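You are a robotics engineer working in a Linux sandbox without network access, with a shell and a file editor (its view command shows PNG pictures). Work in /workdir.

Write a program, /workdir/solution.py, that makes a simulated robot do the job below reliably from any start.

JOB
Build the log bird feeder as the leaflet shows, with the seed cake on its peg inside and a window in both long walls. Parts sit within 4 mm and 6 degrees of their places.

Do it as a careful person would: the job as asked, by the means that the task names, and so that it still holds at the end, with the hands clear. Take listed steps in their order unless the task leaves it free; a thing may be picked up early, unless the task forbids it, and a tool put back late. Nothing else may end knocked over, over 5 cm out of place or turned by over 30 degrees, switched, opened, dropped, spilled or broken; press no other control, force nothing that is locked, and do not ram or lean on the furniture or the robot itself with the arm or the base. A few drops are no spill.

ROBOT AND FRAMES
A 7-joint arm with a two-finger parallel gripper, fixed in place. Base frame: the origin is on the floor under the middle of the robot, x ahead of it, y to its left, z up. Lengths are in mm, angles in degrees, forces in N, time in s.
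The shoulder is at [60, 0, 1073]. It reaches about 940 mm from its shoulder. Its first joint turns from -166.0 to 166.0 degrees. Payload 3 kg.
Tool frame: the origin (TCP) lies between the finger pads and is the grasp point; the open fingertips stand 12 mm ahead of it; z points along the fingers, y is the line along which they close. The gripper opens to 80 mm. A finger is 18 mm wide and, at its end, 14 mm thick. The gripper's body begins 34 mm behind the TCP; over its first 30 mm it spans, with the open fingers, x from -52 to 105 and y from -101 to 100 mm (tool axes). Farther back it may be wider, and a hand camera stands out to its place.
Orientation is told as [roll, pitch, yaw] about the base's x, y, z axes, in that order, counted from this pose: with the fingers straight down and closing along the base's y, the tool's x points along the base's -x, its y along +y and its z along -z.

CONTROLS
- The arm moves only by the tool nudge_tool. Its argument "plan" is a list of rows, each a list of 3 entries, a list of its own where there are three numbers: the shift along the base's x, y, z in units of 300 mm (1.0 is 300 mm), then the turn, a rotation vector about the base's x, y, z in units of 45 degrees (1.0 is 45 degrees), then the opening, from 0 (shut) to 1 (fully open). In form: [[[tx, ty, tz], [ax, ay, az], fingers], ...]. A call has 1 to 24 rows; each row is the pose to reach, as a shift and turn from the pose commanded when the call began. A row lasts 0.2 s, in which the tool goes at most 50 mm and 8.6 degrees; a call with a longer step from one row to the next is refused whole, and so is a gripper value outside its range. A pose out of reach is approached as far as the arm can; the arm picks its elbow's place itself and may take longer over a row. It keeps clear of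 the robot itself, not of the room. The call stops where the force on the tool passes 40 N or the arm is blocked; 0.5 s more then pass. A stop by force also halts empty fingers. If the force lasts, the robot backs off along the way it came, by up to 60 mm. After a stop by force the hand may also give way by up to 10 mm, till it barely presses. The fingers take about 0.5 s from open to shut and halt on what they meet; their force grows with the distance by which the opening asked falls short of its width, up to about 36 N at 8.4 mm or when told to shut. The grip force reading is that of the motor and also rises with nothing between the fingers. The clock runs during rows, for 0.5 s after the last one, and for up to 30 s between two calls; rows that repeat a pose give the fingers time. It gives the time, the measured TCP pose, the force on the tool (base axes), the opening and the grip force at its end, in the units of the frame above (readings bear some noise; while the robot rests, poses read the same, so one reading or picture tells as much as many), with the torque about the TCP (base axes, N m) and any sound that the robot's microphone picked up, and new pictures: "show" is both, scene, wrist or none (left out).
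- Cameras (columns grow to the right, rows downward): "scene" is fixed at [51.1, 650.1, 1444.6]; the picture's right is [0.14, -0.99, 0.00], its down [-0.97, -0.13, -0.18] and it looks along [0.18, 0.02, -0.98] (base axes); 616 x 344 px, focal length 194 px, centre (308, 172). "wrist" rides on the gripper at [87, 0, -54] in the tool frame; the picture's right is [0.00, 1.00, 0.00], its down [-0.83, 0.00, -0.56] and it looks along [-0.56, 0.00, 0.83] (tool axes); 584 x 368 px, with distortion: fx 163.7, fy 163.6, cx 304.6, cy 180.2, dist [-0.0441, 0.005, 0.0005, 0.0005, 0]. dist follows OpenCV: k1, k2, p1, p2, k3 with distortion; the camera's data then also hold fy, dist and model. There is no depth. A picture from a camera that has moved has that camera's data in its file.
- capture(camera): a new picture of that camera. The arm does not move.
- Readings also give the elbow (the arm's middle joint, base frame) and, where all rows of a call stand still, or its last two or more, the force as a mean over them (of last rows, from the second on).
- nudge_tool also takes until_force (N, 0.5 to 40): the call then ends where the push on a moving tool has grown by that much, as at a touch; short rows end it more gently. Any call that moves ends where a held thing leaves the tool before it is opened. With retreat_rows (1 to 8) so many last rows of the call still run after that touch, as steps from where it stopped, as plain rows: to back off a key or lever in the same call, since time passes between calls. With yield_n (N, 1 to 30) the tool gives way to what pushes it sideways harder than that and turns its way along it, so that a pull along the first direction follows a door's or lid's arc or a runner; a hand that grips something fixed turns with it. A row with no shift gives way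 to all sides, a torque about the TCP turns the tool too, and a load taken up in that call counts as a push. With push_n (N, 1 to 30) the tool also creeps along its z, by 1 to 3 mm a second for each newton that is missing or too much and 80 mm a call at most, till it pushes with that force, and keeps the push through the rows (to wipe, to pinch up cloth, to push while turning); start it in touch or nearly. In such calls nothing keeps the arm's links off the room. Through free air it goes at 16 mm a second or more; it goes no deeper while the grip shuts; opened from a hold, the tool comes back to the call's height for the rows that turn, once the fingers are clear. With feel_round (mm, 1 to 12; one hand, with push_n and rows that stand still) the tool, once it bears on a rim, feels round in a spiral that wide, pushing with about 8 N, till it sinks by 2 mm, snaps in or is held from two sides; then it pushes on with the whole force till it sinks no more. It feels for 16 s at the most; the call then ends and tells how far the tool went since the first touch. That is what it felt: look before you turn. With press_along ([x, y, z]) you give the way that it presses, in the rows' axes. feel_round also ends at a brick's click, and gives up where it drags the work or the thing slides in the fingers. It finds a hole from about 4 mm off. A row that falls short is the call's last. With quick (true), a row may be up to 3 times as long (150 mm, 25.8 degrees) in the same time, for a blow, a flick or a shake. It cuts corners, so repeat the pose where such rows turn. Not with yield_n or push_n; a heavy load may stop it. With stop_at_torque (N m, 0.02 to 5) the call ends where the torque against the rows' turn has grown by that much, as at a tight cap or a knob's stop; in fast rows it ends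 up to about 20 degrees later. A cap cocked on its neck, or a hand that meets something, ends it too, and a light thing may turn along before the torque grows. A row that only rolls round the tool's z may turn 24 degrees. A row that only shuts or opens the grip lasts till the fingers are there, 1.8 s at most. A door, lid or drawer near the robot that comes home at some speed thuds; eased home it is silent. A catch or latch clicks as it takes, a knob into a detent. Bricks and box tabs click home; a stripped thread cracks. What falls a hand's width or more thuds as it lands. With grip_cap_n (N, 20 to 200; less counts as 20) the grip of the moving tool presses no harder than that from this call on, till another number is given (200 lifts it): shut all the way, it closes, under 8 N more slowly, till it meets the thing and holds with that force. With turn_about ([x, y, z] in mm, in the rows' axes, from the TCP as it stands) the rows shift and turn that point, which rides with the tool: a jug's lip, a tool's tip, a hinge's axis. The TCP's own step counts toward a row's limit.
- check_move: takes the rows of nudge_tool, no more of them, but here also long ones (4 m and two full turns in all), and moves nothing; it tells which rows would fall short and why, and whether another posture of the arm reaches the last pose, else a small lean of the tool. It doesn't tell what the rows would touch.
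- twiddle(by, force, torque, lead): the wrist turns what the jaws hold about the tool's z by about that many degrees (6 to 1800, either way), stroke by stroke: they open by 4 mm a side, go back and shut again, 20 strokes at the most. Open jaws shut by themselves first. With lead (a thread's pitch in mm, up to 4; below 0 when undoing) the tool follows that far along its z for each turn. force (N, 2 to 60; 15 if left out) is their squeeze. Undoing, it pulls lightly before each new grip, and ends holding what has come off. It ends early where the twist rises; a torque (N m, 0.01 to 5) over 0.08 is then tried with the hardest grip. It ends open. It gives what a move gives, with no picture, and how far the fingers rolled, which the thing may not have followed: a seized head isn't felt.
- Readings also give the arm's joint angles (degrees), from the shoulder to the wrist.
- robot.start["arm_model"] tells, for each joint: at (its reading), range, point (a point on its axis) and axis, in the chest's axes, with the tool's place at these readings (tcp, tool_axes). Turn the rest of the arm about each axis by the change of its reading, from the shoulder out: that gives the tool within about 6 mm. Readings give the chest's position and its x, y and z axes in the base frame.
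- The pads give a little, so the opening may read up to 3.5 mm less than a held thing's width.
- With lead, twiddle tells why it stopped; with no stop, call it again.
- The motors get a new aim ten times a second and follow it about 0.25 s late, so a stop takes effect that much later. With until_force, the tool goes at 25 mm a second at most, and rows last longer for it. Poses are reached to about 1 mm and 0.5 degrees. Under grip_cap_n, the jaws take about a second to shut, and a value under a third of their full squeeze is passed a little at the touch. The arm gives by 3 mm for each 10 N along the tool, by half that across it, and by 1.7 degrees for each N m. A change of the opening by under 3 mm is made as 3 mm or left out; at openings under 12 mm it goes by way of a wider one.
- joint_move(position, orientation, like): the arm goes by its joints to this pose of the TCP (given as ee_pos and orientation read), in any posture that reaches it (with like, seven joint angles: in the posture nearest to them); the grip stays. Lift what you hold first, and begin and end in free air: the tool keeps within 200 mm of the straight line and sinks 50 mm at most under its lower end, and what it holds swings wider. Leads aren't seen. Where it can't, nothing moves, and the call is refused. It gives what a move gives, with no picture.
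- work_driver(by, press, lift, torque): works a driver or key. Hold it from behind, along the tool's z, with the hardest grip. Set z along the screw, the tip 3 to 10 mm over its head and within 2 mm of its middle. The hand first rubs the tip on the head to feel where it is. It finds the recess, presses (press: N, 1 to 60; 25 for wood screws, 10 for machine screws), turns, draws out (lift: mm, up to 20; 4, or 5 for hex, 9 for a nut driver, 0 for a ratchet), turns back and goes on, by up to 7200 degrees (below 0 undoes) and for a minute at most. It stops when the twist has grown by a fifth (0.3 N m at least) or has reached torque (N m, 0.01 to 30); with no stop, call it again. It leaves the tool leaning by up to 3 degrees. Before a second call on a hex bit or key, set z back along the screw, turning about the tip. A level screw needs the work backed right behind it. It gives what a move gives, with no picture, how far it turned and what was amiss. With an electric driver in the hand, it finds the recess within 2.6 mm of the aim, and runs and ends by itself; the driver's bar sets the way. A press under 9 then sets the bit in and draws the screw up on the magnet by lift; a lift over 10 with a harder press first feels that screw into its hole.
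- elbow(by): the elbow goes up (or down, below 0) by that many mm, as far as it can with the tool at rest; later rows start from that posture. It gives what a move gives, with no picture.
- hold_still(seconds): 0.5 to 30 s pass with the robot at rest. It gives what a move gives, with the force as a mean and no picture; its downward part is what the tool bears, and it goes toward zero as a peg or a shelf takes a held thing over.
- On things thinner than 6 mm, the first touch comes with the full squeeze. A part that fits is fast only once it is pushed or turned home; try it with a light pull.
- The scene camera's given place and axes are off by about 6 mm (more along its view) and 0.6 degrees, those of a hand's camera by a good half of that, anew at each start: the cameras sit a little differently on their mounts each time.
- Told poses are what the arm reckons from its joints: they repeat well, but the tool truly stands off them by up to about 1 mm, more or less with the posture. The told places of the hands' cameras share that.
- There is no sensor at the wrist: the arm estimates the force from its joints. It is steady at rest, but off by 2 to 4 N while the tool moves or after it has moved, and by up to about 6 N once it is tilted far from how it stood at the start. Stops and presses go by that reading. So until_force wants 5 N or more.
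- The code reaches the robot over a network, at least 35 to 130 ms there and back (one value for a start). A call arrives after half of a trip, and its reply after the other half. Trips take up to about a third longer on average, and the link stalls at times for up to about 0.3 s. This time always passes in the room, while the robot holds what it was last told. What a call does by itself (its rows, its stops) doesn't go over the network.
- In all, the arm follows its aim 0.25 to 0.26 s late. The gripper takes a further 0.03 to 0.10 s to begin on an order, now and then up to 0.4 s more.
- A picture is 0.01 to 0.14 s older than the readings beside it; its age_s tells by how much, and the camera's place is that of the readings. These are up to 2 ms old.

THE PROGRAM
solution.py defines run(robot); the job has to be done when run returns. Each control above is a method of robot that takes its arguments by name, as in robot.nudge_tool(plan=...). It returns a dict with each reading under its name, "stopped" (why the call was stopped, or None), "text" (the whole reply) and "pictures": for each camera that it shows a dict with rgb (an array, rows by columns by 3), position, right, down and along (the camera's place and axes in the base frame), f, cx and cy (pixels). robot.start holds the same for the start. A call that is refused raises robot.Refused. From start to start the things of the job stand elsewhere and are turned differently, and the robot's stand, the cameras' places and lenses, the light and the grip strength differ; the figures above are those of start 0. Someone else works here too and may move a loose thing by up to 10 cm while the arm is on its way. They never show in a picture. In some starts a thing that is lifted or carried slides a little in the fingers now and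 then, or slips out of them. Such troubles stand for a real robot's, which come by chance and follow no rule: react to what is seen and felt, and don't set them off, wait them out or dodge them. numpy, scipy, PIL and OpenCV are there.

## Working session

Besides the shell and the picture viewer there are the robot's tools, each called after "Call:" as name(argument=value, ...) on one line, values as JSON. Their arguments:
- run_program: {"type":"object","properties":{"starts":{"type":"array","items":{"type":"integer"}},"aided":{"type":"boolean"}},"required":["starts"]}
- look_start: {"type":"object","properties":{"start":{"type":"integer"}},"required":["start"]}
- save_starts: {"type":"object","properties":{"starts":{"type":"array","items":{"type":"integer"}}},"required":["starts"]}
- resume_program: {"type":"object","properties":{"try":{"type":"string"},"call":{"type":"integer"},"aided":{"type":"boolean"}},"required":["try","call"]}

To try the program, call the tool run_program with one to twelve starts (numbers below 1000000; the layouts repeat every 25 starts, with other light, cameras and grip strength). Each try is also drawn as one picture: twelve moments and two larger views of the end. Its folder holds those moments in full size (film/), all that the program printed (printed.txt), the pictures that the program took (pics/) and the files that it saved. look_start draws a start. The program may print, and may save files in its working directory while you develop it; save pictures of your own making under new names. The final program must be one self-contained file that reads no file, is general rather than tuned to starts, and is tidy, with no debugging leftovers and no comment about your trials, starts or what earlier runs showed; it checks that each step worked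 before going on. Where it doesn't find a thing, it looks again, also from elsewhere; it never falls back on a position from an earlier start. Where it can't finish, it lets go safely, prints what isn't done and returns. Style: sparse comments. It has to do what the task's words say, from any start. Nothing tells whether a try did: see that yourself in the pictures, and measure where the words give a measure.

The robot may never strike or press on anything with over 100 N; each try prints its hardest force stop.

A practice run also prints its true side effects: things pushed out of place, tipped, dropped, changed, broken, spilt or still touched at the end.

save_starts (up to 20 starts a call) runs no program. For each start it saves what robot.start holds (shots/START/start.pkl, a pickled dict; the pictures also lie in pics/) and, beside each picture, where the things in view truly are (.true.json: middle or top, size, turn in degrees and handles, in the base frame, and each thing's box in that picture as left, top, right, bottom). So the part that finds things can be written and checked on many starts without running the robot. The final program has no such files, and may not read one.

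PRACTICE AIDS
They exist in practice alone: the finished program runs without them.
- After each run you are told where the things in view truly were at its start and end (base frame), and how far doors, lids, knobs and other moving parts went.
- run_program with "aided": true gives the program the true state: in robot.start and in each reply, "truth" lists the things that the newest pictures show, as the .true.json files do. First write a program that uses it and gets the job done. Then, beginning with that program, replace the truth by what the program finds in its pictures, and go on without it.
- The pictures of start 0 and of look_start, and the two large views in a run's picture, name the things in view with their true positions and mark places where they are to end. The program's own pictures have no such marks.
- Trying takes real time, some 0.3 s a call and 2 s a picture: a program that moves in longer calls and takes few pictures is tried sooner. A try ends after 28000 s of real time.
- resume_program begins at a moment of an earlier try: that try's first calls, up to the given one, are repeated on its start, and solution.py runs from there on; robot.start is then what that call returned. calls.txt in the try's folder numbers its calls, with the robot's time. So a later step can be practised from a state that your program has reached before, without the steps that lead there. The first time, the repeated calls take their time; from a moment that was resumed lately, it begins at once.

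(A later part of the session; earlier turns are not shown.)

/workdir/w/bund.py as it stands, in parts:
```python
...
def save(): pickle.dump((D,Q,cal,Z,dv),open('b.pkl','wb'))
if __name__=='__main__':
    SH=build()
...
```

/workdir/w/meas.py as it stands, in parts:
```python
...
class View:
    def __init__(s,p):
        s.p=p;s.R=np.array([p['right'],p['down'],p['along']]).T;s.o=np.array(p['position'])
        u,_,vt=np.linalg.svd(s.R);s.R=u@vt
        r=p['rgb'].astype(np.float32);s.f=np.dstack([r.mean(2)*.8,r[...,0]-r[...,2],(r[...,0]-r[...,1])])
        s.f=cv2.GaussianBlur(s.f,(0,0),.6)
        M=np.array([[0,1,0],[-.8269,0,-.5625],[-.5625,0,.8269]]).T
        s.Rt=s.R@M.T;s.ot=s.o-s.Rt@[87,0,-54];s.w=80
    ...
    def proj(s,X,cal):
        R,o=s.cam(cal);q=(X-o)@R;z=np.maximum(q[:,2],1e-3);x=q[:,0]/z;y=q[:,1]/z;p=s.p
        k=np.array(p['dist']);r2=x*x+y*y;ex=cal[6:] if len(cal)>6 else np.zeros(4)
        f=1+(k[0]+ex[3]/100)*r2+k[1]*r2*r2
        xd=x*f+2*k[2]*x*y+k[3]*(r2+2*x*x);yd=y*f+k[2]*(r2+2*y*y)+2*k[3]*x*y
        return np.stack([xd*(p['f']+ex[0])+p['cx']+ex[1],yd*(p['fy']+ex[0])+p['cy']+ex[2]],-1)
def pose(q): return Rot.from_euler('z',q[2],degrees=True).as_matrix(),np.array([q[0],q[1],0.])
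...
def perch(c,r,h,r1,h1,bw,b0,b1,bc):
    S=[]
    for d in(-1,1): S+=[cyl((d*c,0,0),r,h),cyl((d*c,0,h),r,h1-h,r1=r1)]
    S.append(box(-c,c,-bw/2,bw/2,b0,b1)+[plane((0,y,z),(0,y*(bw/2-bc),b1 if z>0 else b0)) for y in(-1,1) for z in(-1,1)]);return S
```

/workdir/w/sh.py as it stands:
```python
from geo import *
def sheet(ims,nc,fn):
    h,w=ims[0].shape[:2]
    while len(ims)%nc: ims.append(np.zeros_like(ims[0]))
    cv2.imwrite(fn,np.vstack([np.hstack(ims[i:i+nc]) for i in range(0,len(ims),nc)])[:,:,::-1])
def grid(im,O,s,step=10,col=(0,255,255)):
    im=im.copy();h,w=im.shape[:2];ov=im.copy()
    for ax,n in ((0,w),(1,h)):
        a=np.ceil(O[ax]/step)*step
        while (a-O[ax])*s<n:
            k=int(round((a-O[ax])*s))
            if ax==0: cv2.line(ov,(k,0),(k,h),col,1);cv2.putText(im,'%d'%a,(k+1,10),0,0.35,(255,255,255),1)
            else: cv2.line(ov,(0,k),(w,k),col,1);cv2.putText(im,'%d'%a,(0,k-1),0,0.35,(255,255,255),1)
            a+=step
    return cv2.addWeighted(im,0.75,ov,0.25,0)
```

Call:
run_program(starts=[19,21,0,3,8,13,14,15,20,22,23,24])

```text
start 19: the program ran to its end; ended at 39 s after 38 calls; force stops 0; side effects: none; picture: runs/009_start19/film.png
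truly, at the start (base frame, mm): 
truly, at the end (base frame, mm):

start 21: the program ran to its end; ended at 40 s after 38 calls; force stops 0; side effects: none; picture: runs/009_start21/film.png
truly, at the start (base frame, mm): 
truly, at the end (base frame, mm):

start 0: the program ran to its end; ended at 41 s after 40 calls; force stops 0; side effects: none; picture: runs/009_start0/film.png
truly, at the start (base frame, mm): feeder floor middle [406.0, 503.0, 758.0], turned -131.0 degrees; seed cake middle [406.0, 289.0, 752.0], turned -23.0 degrees; short log middle [-73.0, 679.0, 752.0], turned -158.0 degrees; short log middle [3.0, 605.0, 752.0], turned -137.0 degrees; window log middle [73.0, 826.0, 752.0], turned 77.0 degrees; window log middle [143.0, 739.0, 752.0], turned 43.0 degrees; short log middle [58.0, 553.0, 752.0], turned 76.0 degrees; short log middle [217.0, 349.0, 752.0], turned -69.0 degrees; window log middle [175.0, 691.0, 752.0], turned 50.0 degrees; window log middle [222.0, 680.0, 752.0], turned 45.0 degrees; short log middle [126.0, 504.0, 752.0], turned 52.0 degrees; short log middle [146.0, 456.0, 752.0], turned 47.0 degrees; gable middle [253.0, 642.0, 764.0], turned -135.0 degrees; roof half middle [552.0, 381.0, 750.0], turned -38.0 degrees; gable middle [297.0, 624.0, 764.0], turned 46.0 degrees; roof half middle [725.0, 306.0, 750.0], turned -110.0 degrees
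truly, at the end (base frame, mm): feeder floor middle [406.0, 503.0, 758.0], turned -131.0 degrees; seed cake middle [406.0, 289.0, 752.0], turned -23.0 degrees; short log middle [-73.0, 679.0, 752.0], turned -158.0 degrees; short log middle [3.0, 605.0, 752.0], turned -137.0 degrees; window log middle [73.0, 826.0, 752.0], turned 77.0 degrees; window log middle [143.0, 739.0, 752.0], turned 43.0 degrees; short log middle [58.0, 553.0, 752.0], turned 76.0 degrees; short log middle [217.0, 349.0, 752.0], turned -69.0 degrees; window log middle [175.0, 691.0, 752.0], turned 50.0 degrees; window log middle [222.0, 680.0, 752.0], turned 45.0 degrees; short log middle [126.0, 504.0, 752.0], turned 52.0 degrees; short log middle [146.0, 456.0, 752.0], turned 47.0 degrees; gable middle [253.0, 642.0, 764.0], turned -135.0 degrees; roof half middle [552.0, 381.0, 750.0], turned -38.0 degrees; gable middle [297.0, 624.0, 764.0], turned 46.0 degrees; roof half middle [725.0, 306.0, 750.0], turned -110.0 degrees

start 3: the program ran to its end; ended at 36 s after 37 calls; force stops 0; side effects: none; picture: runs/009_start3/film.png
truly, at the start (base frame, mm): feeder floor middle [530.0, 122.0, 758.0], turned 90.0 degrees; seed cake middle [664.0, -88.0, 752.0], turned -11.0 degrees; short log middle [215.0, 404.0, 752.0], turned 51.0 degrees; short log middle [216.0, 333.0, 752.0], turned 48.0 degrees; window log middle [381.0, 658.0, 752.0], turned 68.0 degrees; window log middle [413.0, 543.0, 752.0], turned 62.0 degrees; short log middle [129.0, 424.0, 752.0], turned 30.0 degrees; short log middle [282.0, 268.0, 752.0], turned 18.0 degrees; window log middle [404.0, 429.0, 752.0], turned 51.0 degrees; window log middle [434.0, 397.0, 752.0], turned 45.0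 degrees; short log middle [345.0, 215.0, 752.0], turned 48.0 degrees; short log middle [378.0, 195.0, 752.0], turned 45.0 degrees; gable middle [471.0, 384.0, 764.0], turned 43.0 degrees; roof half middle [748.0, 32.0, 750.0], turned -34.0 degrees; gable middle [671.0, 277.0, 764.0], turned -42.0 degrees; roof half middle [945.0, -9.0, 750.0], turned -50.0 degrees
truly, at the end (base frame, mm): feeder floor middle [530.0, 122.0, 758.0], turned 90.0 degrees; seed cake middle [664.0, -88.0, 752.0], turned -11.0 degrees; short log middle [215.0, 404.0, 752.0], turned 51.0 degrees; short log middle [216.0, 333.0, 752.0], turned 48.0 degrees; window log middle [381.0, 658.0, 752.0], turned 68.0 degrees; window log middle [413.0, 543.0, 752.0], turned 62.0 degrees; short log middle [129.0, 424.0, 752.0], turned 30.0 degrees; short log middle [282.0, 268.0, 752.0], turned 18.0 degrees; window log middle [404.0, 429.0, 752.0], turned 51.0 degrees; window log middle [434.0, 397.0, 752.0], turned 45.0 degrees; short log middle [345.0, 215.0, 752.0], turned 48.0 degrees; short log middle [378.0, 195.0, 752.0], turned 45.0 degrees; gable middle [471.0, 384.0, 764.0], turned 43.0 degrees; roof half middle [748.0, 32.0, 750.0], turned -34.0 degrees; gable middle [671.0, 277.0, 764.0], turned -42.0 degrees; roof half middle [945.0, -9.0, 750.0], turned -50.0 degrees

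start 8: the program ran to its end; ended at 36 s after 36 calls; force stops 0; side effects: none; picture: runs/009_start8/film.png
truly, at the start (base frame, mm): feeder floor middle [429.0, 286.0, 758.0], turned -43.0 degrees; seed cake middle [577.0, 243.0, 752.0], turned -45.0 degrees; short log middle [134.0, 589.0, 752.0], turned 46.0 degrees; short log middle [165.0, 548.0, 752.0], turned 40.0 degrees; window log middle [302.0, 738.0, 752.0], turned 73.0 degrees; window log middle [205.0, 813.0, 752.0], turned 56.0 degrees; short log middle [203.0, 522.0, 752.0], turned 45.0 degrees; short log middle [225.0, 482.0, 752.0], turned 41.0 degrees; window log middle [332.0, 635.0, 752.0], turned 45.0 degrees; window log middle [368.0, 603.0, 752.0], turned 45.0 degrees; short log middle [94.0, 660.0, 752.0], turned 69.0 degrees; short log middle [305.0, 432.0, 752.0], turned -85.0 degrees; gable middle [387.0, 570.0, 764.0], turned 45.0 degrees; roof half middle [711.0, 302.0, 750.0], turned -49.0 degrees; gable middle [529.0, 538.0, 764.0], turned 95.0 degrees; roof half middle [767.0, 115.0, 750.0], turned -5.0 degrees
truly, at the end (base frame, mm): feeder floor middle [429.0, 286.0, 758.0], turned -43.0 degrees; seed cake middle [577.0, 243.0, 752.0], turned -45.0 degrees; short log middle [134.0, 589.0, 752.0], turned 46.0 degrees; short log middle [165.0, 548.0, 752.0], turned 40.0 degrees; window log middle [302.0, 738.0, 752.0], turned 73.0 degrees; window log middle [205.0, 813.0, 752.0], turned 56.0 degrees; short log middle [203.0, 522.0, 752.0], turned 45.0 degrees; short log middle [225.0, 482.0, 752.0], turned 41.0 degrees; window log middle [332.0, 635.0, 752.0], turned 45.0 degrees; window log middle [368.0, 603.0, 752.0], turned 45.0 degrees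; short log middle [94.0, 660.0, 752.0], turned 69.0 degrees; short log middle [305.0, 432.0, 752.0], turned -85.0 degrees; gable middle [387.0, 570.0, 764.0], turned 45.0 degrees; roof half middle [711.0, 302.0, 750.0], turned -49.0 degrees; gable middle [529.0, 538.0, 764.0], turned 95.0 degrees; roof half middle [767.0, 115.0, 750.0], turned -5.0 degrees

start 13: the program ran to its end; ended at 36 s after 38 calls; force stops 0; side effects: none; picture: runs/009_start13/film.png
truly, at the start (base frame, mm): feeder floor middle [547.0, 390.0, 758.0], turned 135.0 degrees; seed cake middle [482.0, 245.0, 752.0], turned -165.0 degrees; short log middle [28.0, 625.0, 752.0], turned 36.0 degrees; short log middle [79.0, 530.0, 752.0], turned 17.0 degrees; window log middle [201.0, 772.0, 752.0], turned -154.0 degrees; window log middle [223.0, 664.0, 752.0], turned 27.0 degrees; short log middle [347.0, 193.0, 752.0], turned -23.0 degrees; short log middle [200.0, 438.0, 752.0], turned 34.0 degrees; window log middle [226.0, 559.0, 752.0], turned 46.0 degrees; window log middle [311.0, 572.0, 752.0], turned 56.0 degrees; short log middle [247.0, 408.0, 752.0], turned 49.0 degrees; short log middle [272.0, 371.0, 752.0], turned 45.0 degrees; gable middle [378.0, 523.0, 764.0], turned 62.0 degrees; roof half middle [679.0, 277.0, 750.0], turned -43.0 degrees; gable middle [360.0, 382.0, 764.0], turned 50.0 degrees; roof half middle [773.0, 152.0, 750.0], turned 150.0 degrees
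truly, at the end (base frame, mm): feeder floor middle [547.0, 390.0, 758.0], turned 135.0 degrees; seed cake middle [482.0, 245.0, 752.0], turned -165.0 degrees; short log middle [28.0, 625.0, 752.0], turned 36.0 degrees; short log middle [79.0, 530.0, 752.0], turned 17.0 degrees; window log middle [201.0, 772.0, 752.0], turned -154.0 degrees; window log middle [223.0, 664.0, 752.0], turned 27.0 degrees; short log middle [347.0, 193.0, 752.0], turned -23.0 degrees; short log middle [200.0, 438.0, 752.0], turned 34.0 degrees; window log middle [226.0, 559.0, 752.0], turned 46.0 degrees; window log middle [311.0, 572.0, 752.0], turned 56.0 degrees; short log middle [247.0, 408.0, 752.0], turned 49.0 degrees; short log middle [272.0, 371.0, 752.0], turned 45.0 degrees; gable middle [378.0, 523.0, 764.0], turned 62.0 degrees; roof half middle [679.0, 277.0, 750.0], turned -43.0 degrees; gable middle [360.0, 382.0, 764.0], turned 50.0 degrees; roof half middle [773.0, 152.0, 750.0], turned 150.0 degrees

start 14: the program ran to its end; ended at 35 s after 36 calls; force stops 0; side effects: none; picture: runs/009_start14/film.png
truly, at the start (base frame, mm): feeder floor middle [675.0, 10.0, 758.0], turned -90.0 degrees; seed cake middle [816.0, -54.0, 752.0], turned -51.0 degrees; short log middle [555.0, 430.0, 752.0], turned 0.0 degrees; short log middle [536.0, 504.0, 752.0], turned 35.0 degrees; window log middle [781.0, 497.0, 752.0], turned 73.0 degrees; window log middle [781.0, 388.0, 752.0], turned 0.0 degrees; short log middle [523.0, 354.0, 752.0], turned -32.0 degrees; short log middle [560.0, 278.0, 752.0], turned -2.0 degrees; window log middle [715.0, 335.0, 752.0], turned -5.0 degrees; window log middle [746.0, 273.0, 752.0], turned 8.0 degrees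; short log middle [539.0, 221.0, 752.0], turned 9.0 degrees; short log middle [514.0, 6.0, 752.0], turned -63.0 degrees; gable middle [783.0, 221.0, 764.0], turned 5.0 degrees; roof half middle [758.0, -192.0, 750.0], turned -94.0 degrees; gable middle [690.0, 146.0, 764.0], turned 11.0 degrees; roof half middle [614.0, -380.0, 750.0], turned -104.0 degrees
truly, at the end (base frame, mm): feeder floor middle [675.0, 10.0, 758.0], turned -90.0 degrees; seed cake middle [816.0, -54.0, 752.0], turned -51.0 degrees; short log middle [555.0, 430.0, 752.0], turned 0.0 degrees; short log middle [536.0, 504.0, 752.0], turned 35.0 degrees; window log middle [781.0, 497.0, 752.0], turned 73.0 degrees; window log middle [781.0, 388.0, 752.0], turned 0.0 degrees; short log middle [523.0, 354.0, 752.0], turned -32.0 degrees; short log middle [560.0, 278.0, 752.0], turned -2.0 degrees; window log middle [715.0, 335.0, 752.0], turned -5.0 degrees; window log middle [746.0, 273.0, 752.0], turned 8.0 degrees; short log middle [539.0, 221.0, 752.0], turned 9.0 degrees; short log middle [514.0, 6.0, 752.0], turned -63.0 degrees; gable middle [783.0, 221.0, 764.0], turned 5.0 degrees; roof half middle [758.0, -192.0, 750.0], turned -94.0 degrees; gable middle [690.0, 146.0, 764.0], turned 11.0 degrees; roof half middle [614.0, -380.0, 750.0], turned -104.0 degrees

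start 15: the program ran to its end; ended at 42 s after 39 calls; force stops 0; side effects: none; picture: runs/009_start15/film.png
truly, at the start (base frame, mm): feeder floor middle [386.0, 460.0, 758.0], turned 42.0 degrees; seed cake middle [323.0, 263.0, 752.0], turned -34.0 degrees; short log middle [-118.0, 644.0, 752.0], turned 176.0 degrees; short log middle [-28.0, 564.0, 752.0], turned 25.0 degrees; window log middle [72.0, 833.0, 752.0], turned -4.0 degrees; window log middle [145.0, 756.0, 752.0], turned 46.0 degrees; short log middle [85.0, 461.0, 752.0], turned 60.0 degrees; short log middle [23.0, 525.0, 752.0], turned 43.0 degrees; window log middle [136.0, 652.0, 752.0], turned 49.0 degrees; window log middle [249.0, 676.0, 752.0], turned 45.0 degrees; short log middle [217.0, 352.0, 752.0], turned -52.0 degrees; short log middle [161.0, 447.0, 752.0], turned -137.0 degrees; gable middle [233.0, 609.0, 764.0], turned 44.0 degrees; roof half middle [521.0, 329.0, 750.0], turned -34.0 degrees; gable middle [309.0, 620.0, 764.0], turned 51.0 degrees; roof half middle [609.0, 160.0, 750.0], turned -163.0 degrees
truly, at the end (base frame, mm): feeder floor middle [386.0, 460.0, 758.0], turned 42.0 degrees; seed cake middle [323.0, 263.0, 752.0], turned -34.0 degrees; short log middle [-118.0, 644.0, 752.0], turned 176.0 degrees; short log middle [-28.0, 564.0, 752.0], turned 25.0 degrees; window log middle [72.0, 833.0, 752.0], turned -4.0 degrees; window log middle [145.0, 756.0, 752.0], turned 46.0 degrees; short log middle [85.0, 461.0, 752.0], turned 60.0 degrees; short log middle [23.0, 525.0, 752.0], turned 43.0 degrees; window log middle [136.0, 652.0, 752.0], turned 49.0 degrees; window log middle [249.0, 676.0, 752.0], turned 45.0 degrees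; short log middle [217.0, 352.0, 752.0], turned -52.0 degrees; short log middle [161.0, 447.0, 752.0], turned -137.0 degrees; gable middle [233.0, 609.0, 764.0], turned 44.0 degrees; roof half middle [521.0, 329.0, 750.0], turned -34.0 degrees; gable middle [309.0, 620.0, 764.0], turned 51.0 degrees; roof half middle [609.0, 160.0, 750.0], turned -163.0 degrees

start 20: the program ran to its end; ended at 40 s after 38 calls; force stops 0; side effects: none; picture: runs/009_start20/film.png
truly, at the start (base frame, mm): feeder floor middle [475.0, 324.0, 758.0], turned 79.0 degrees; seed cake middle [551.0, 144.0, 752.0], turned -57.0 degrees; short log middle [37.0, 468.0, 752.0], turned -45.0 degrees; short log middle [112.0, 561.0, 752.0], turned 58.0 degrees; window log middle [287.0, 766.0, 752.0], turned -54.0 degrees; window log middle [172.0, 684.0, 752.0], turned -57.0 degrees; short log middle [162.0, 482.0, 752.0], turned 45.0 degrees; short log middle [206.0, 439.0, 752.0], turned 48.0 degrees; window log middle [269.0, 615.0, 752.0], turned 40.0 degrees; window log middle [301.0, 584.0, 752.0], turned 44.0 degrees; short log middle [235.0, 408.0, 752.0], turned 45.0 degrees; short log middle [303.0, 252.0, 752.0], turned -33.0 degrees; gable middle [353.0, 539.0, 764.0], turned 44.0 degrees; roof half middle [681.0, 225.0, 750.0], turned 135.0 degrees; gable middle [335.0, 435.0, 764.0], turned 55.0 degrees; roof half middle [814.0, 147.0, 750.0], turned -25.0 degrees
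truly, at the end (base frame, mm): feeder floor middle [475.0, 324.0, 758.0], turned 79.0 degrees; seed cake middle [551.0, 144.0, 752.0], turned -57.0 degrees; short log middle [37.0, 468.0, 752.0], turned -45.0 degrees; short log middle [112.0, 561.0, 752.0], turned 58.0 degrees; window log middle [287.0, 766.0, 752.0], turned -54.0 degrees; window log middle [172.0, 684.0, 752.0], turned -57.0 degrees; short log middle [162.0, 482.0, 752.0], turned 45.0 degrees; short log middle [206.0, 439.0, 752.0], turned 48.0 degrees; window log middle [269.0, 615.0, 752.0], turned 40.0 degrees; window log middle [301.0, 584.0, 752.0], turned 44.0 degrees; short log middle [235.0, 408.0, 752.0], turned 45.0 degrees; short log middle [303.0, 252.0, 752.0], turned -33.0 degrees; gable middle [353.0, 539.0, 764.0], turned 44.0 degrees; roof half middle [681.0, 225.0, 750.0], turned 135.0 degrees; gable middle [335.0, 435.0, 764.0], turned 55.0 degrees; roof half middle [814.0, 147.0, 750.0], turned -25.0 degrees

start 22: the program ran to its end; ended at 40 s after 38 calls; force stops 0; side effects: none; picture: runs/009_start22/film.png
truly, at the start (base frame, mm): feeder floor middle [594.0, 148.0, 758.0], turned -148.0 degrees; seed cake middle [688.0, -36.0, 752.0], turned 112.0 degrees; short log middle [244.0, 430.0, 752.0], turned 43.0 degrees; short log middle [210.0, 476.0, 752.0], turned -153.0 degrees; window log middle [381.0, 648.0, 752.0], turned 57.0 degrees; window log middle [264.0, 396.0, 752.0], turned 46.0 degrees; short log middle [258.0, 305.0, 752.0], turned 43.0 degrees; short log middle [313.0, 254.0, 752.0], turned 29.0 degrees; window log middle [384.0, 442.0, 752.0], turned 33.0 degrees; window log middle [439.0, 399.0, 752.0], turned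 47.0 degrees; short log middle [393.0, 192.0, 752.0], turned 17.0 degrees; short log middle [450.0, 53.0, 752.0], turned 107.0 degrees; gable middle [473.0, 358.0, 764.0], turned 44.0 degrees; roof half middle [787.0, 32.0, 750.0], turned 56.0 degrees; gable middle [508.0, 318.0, 764.0], turned 40.0 degrees; roof half middle [918.0, -71.0, 750.0], turned 140.0 degrees
truly, at the end (base frame, mm): feeder floor middle [594.0, 148.0, 758.0], turned -148.0 degrees; seed cake middle [688.0, -36.0, 752.0], turned 112.0 degrees; short log middle [244.0, 430.0, 752.0], turned 43.0 degrees; short log middle [210.0, 476.0, 752.0], turned -153.0 degrees; window log middle [381.0, 648.0, 752.0], turned 57.0 degrees; window log middle [264.0, 396.0, 752.0], turned 46.0 degrees; short log middle [258.0, 305.0, 752.0], turned 43.0 degrees; short log middle [313.0, 254.0, 752.0], turned 29.0 degrees; window log middle [384.0, 442.0, 752.0], turned 33.0 degrees; window log middle [439.0, 399.0, 752.0], turned 47.0 degrees; short log middle [393.0, 192.0, 752.0], turned 17.0 degrees; short log middle [450.0, 53.0, 752.0], turned 107.0 degrees; gable middle [473.0, 358.0, 764.0], turned 44.0 degrees; roof half middle [787.0, 32.0, 750.0], turned 56.0 degrees; gable middle [508.0, 318.0, 764.0], turned 40.0 degrees; roof half middle [918.0, -71.0, 750.0], turned 140.0 degrees

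start 23: the program ran to its end; ended at 36 s after 36 calls; force stops 0; side effects: none; picture: runs/009_start23/film.png
truly, at the start (base frame, mm): feeder floor middle [519.0, 113.0, 758.0], turned 89.0 degrees; seed cake middle [349.0, 208.0, 752.0], turned 79.0 degrees; short log middle [409.0, 545.0, 752.0], turned 88.0 degrees; short log middle [349.0, 571.0, 752.0], turned 79.0 degrees; window log middle [771.0, 506.0, 752.0], turned 28.0 degrees; window log middle [580.0, 513.0, 752.0], turned 21.0 degrees; short log middle [398.0, 416.0, 752.0], turned 0.0 degrees; short log middle [411.0, 359.0, 752.0], turned 0.0 degrees; window log middle [594.0, 415.0, 752.0], turned -2.0 degrees; window log middle [588.0, 374.0, 752.0], turned 0.0 degrees; short log middle [421.0, 322.0, 752.0], turned 1.0 degrees; short log middle [407.0, 268.0, 752.0], turned -1.0 degrees; gable middle [599.0, 329.0, 764.0], turned 4.0 degrees; roof half middle [616.0, -87.0, 750.0], turned -91.0 degrees; gable middle [586.0, 252.0, 764.0], turned 9.0 degrees; roof half middle [619.0, -254.0, 750.0], turned 41.0 degrees
truly, at the end (base frame, mm): feeder floor middle [519.0, 113.0, 758.0], turned 89.0 degrees; seed cake middle [349.0, 208.0, 752.0], turned 79.0 degrees; short log middle [409.0, 545.0, 752.0], turned 88.0 degrees; short log middle [349.0, 571.0, 752.0], turned 79.0 degrees; window log middle [771.0, 506.0, 752.0], turned 28.0 degrees; window log middle [580.0, 513.0, 752.0], turned 21.0 degrees; short log middle [398.0, 416.0, 752.0], turned 0.0 degrees; short log middle [411.0, 359.0, 752.0], turned 0.0 degrees; window log middle [594.0, 415.0, 752.0], turned -2.0 degrees; window log middle [588.0, 374.0, 752.0], turned 0.0 degrees; short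 log middle [421.0, 322.0, 752.0], turned 1.0 degrees; short log middle [407.0, 268.0, 752.0], turned -1.0 degrees; gable middle [599.0, 329.0, 764.0], turned 4.0 degrees; roof half middle [616.0, -87.0, 750.0], turned -91.0 degrees; gable middle [586.0, 252.0, 764.0], turned 9.0 degrees; roof half middle [619.0, -254.0, 750.0], turned 41.0 degrees

start 24: the program ran to its end; ended at 36 s after 38 calls; force stops 0; side effects: none; picture: runs/009_start24/film.png
truly, at the start (base frame, mm): feeder floor middle [470.0, 343.0, 758.0], turned -45.0 degrees; seed cake middle [645.0, 102.0, 752.0], turned 120.0 degrees; short log middle [89.0, 564.0, 752.0], turned 44.0 degrees; short log middle [147.0, 486.0, 752.0], turned -109.0 degrees; window log middle [311.0, 824.0, 752.0], turned 113.0 degrees; window log middle [250.0, 656.0, 752.0], turned 30.0 degrees; short log middle [152.0, 719.0, 752.0], turned 33.0 degrees; short log middle [187.0, 394.0, 752.0], turned 20.0 degrees; window log middle [307.0, 625.0, 752.0], turned 46.0 degrees; window log middle [335.0, 599.0, 752.0], turned 45.0 degrees; short log middle [302.0, 274.0, 752.0], turned -96.0 degrees; short log middle [251.0, 361.0, 752.0], turned 45.0 degrees; gable middle [431.0, 539.0, 764.0], turned -151.0 degrees; roof half middle [668.0, 278.0, 750.0], turned -39.0 degrees; gable middle [570.0, 462.0, 764.0], turned 120.0 degrees; roof half middle [825.0, 181.0, 750.0], turned 167.0 degrees
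truly, at the end (base frame, mm): feeder floor middle [470.0, 343.0, 758.0], turned -45.0 degrees; seed cake middle [645.0, 102.0, 752.0], turned 120.0 degrees; short log middle [89.0, 564.0, 752.0], turned 44.0 degrees; short log middle [147.0, 486.0, 752.0], turned -109.0 degrees; window log middle [311.0, 824.0, 752.0], turned 113.0 degrees; window log middle [250.0, 656.0, 752.0], turned 30.0 degrees; short log middle [152.0, 719.0, 752.0], turned 33.0 degrees; short log middle [187.0, 394.0, 752.0], turned 20.0 degrees; window log middle [307.0, 625.0, 752.0], turned 46.0 degrees; window log middle [335.0, 599.0, 752.0], turned 45.0 degrees; short log middle [302.0, 274.0, 752.0], turned -96.0 degrees; short log middle [251.0, 361.0, 752.0], turned 45.0 degrees; gable middle [431.0, 539.0, 764.0], turned -151.0 degrees; roof half middle [668.0, 278.0, 750.0], turned -39.0 degrees; gable middle [570.0, 462.0, 764.0], turned 120.0 degrees; roof half middle [825.0, 181.0, 750.0], turned 167.0 degrees
```

```bash
cd /workdir/w
cat > mos.py <<'E'
from sh import *
import glob
def load(s): return pickle.load(open(glob.glob(f'../runs/00[89]_start{s}/shots.pkl')[0],'rb'))
def mosaic(s,z=757,res=2):
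    st,S=load(s)
    X,Y=np.meshgrid(np.arange(-400,1100,res),np.arange(1100,-600,-res));P=np.dstack([X,Y,X*0+z]).astype(float)
    best=np.full(X.shape,1e9);out=np.zeros(X.shape+(3,),np.uint8)
    for r,p in S:
        d=P-p['position'];uv=proj(p,P).astype(np.float32);al=d@p['along']
        ok=(al>50)&(np.abs(d@p['right'])<1.6*al)&(uv[...,1]>2)&(uv[...,1]<222)&(uv[...,0]>2)&(uv[...,0]<581)
        c=np.where(ok,np.linalg.norm(d[...,:2],axis=2),1e9);m=c<best;best[m]=c[m]
        out[m]=cv2.remap(p['rgb'],uv[...,0],uv[...,1],1)[m]
    cv2.putText(out,str(s),(5,25),0,1,(255,255,0),2);cv2.circle(out,(int(460/res),int(1100/res)),int(800/res),(0,255,0),1)
    return out
if __name__=='__main__':
    sheet([mosaic(s,res=2.5) for s in (6,9,16,18,19,21)],3,'a.png')
E
python3 mos.py
```

```text
(no output)
```

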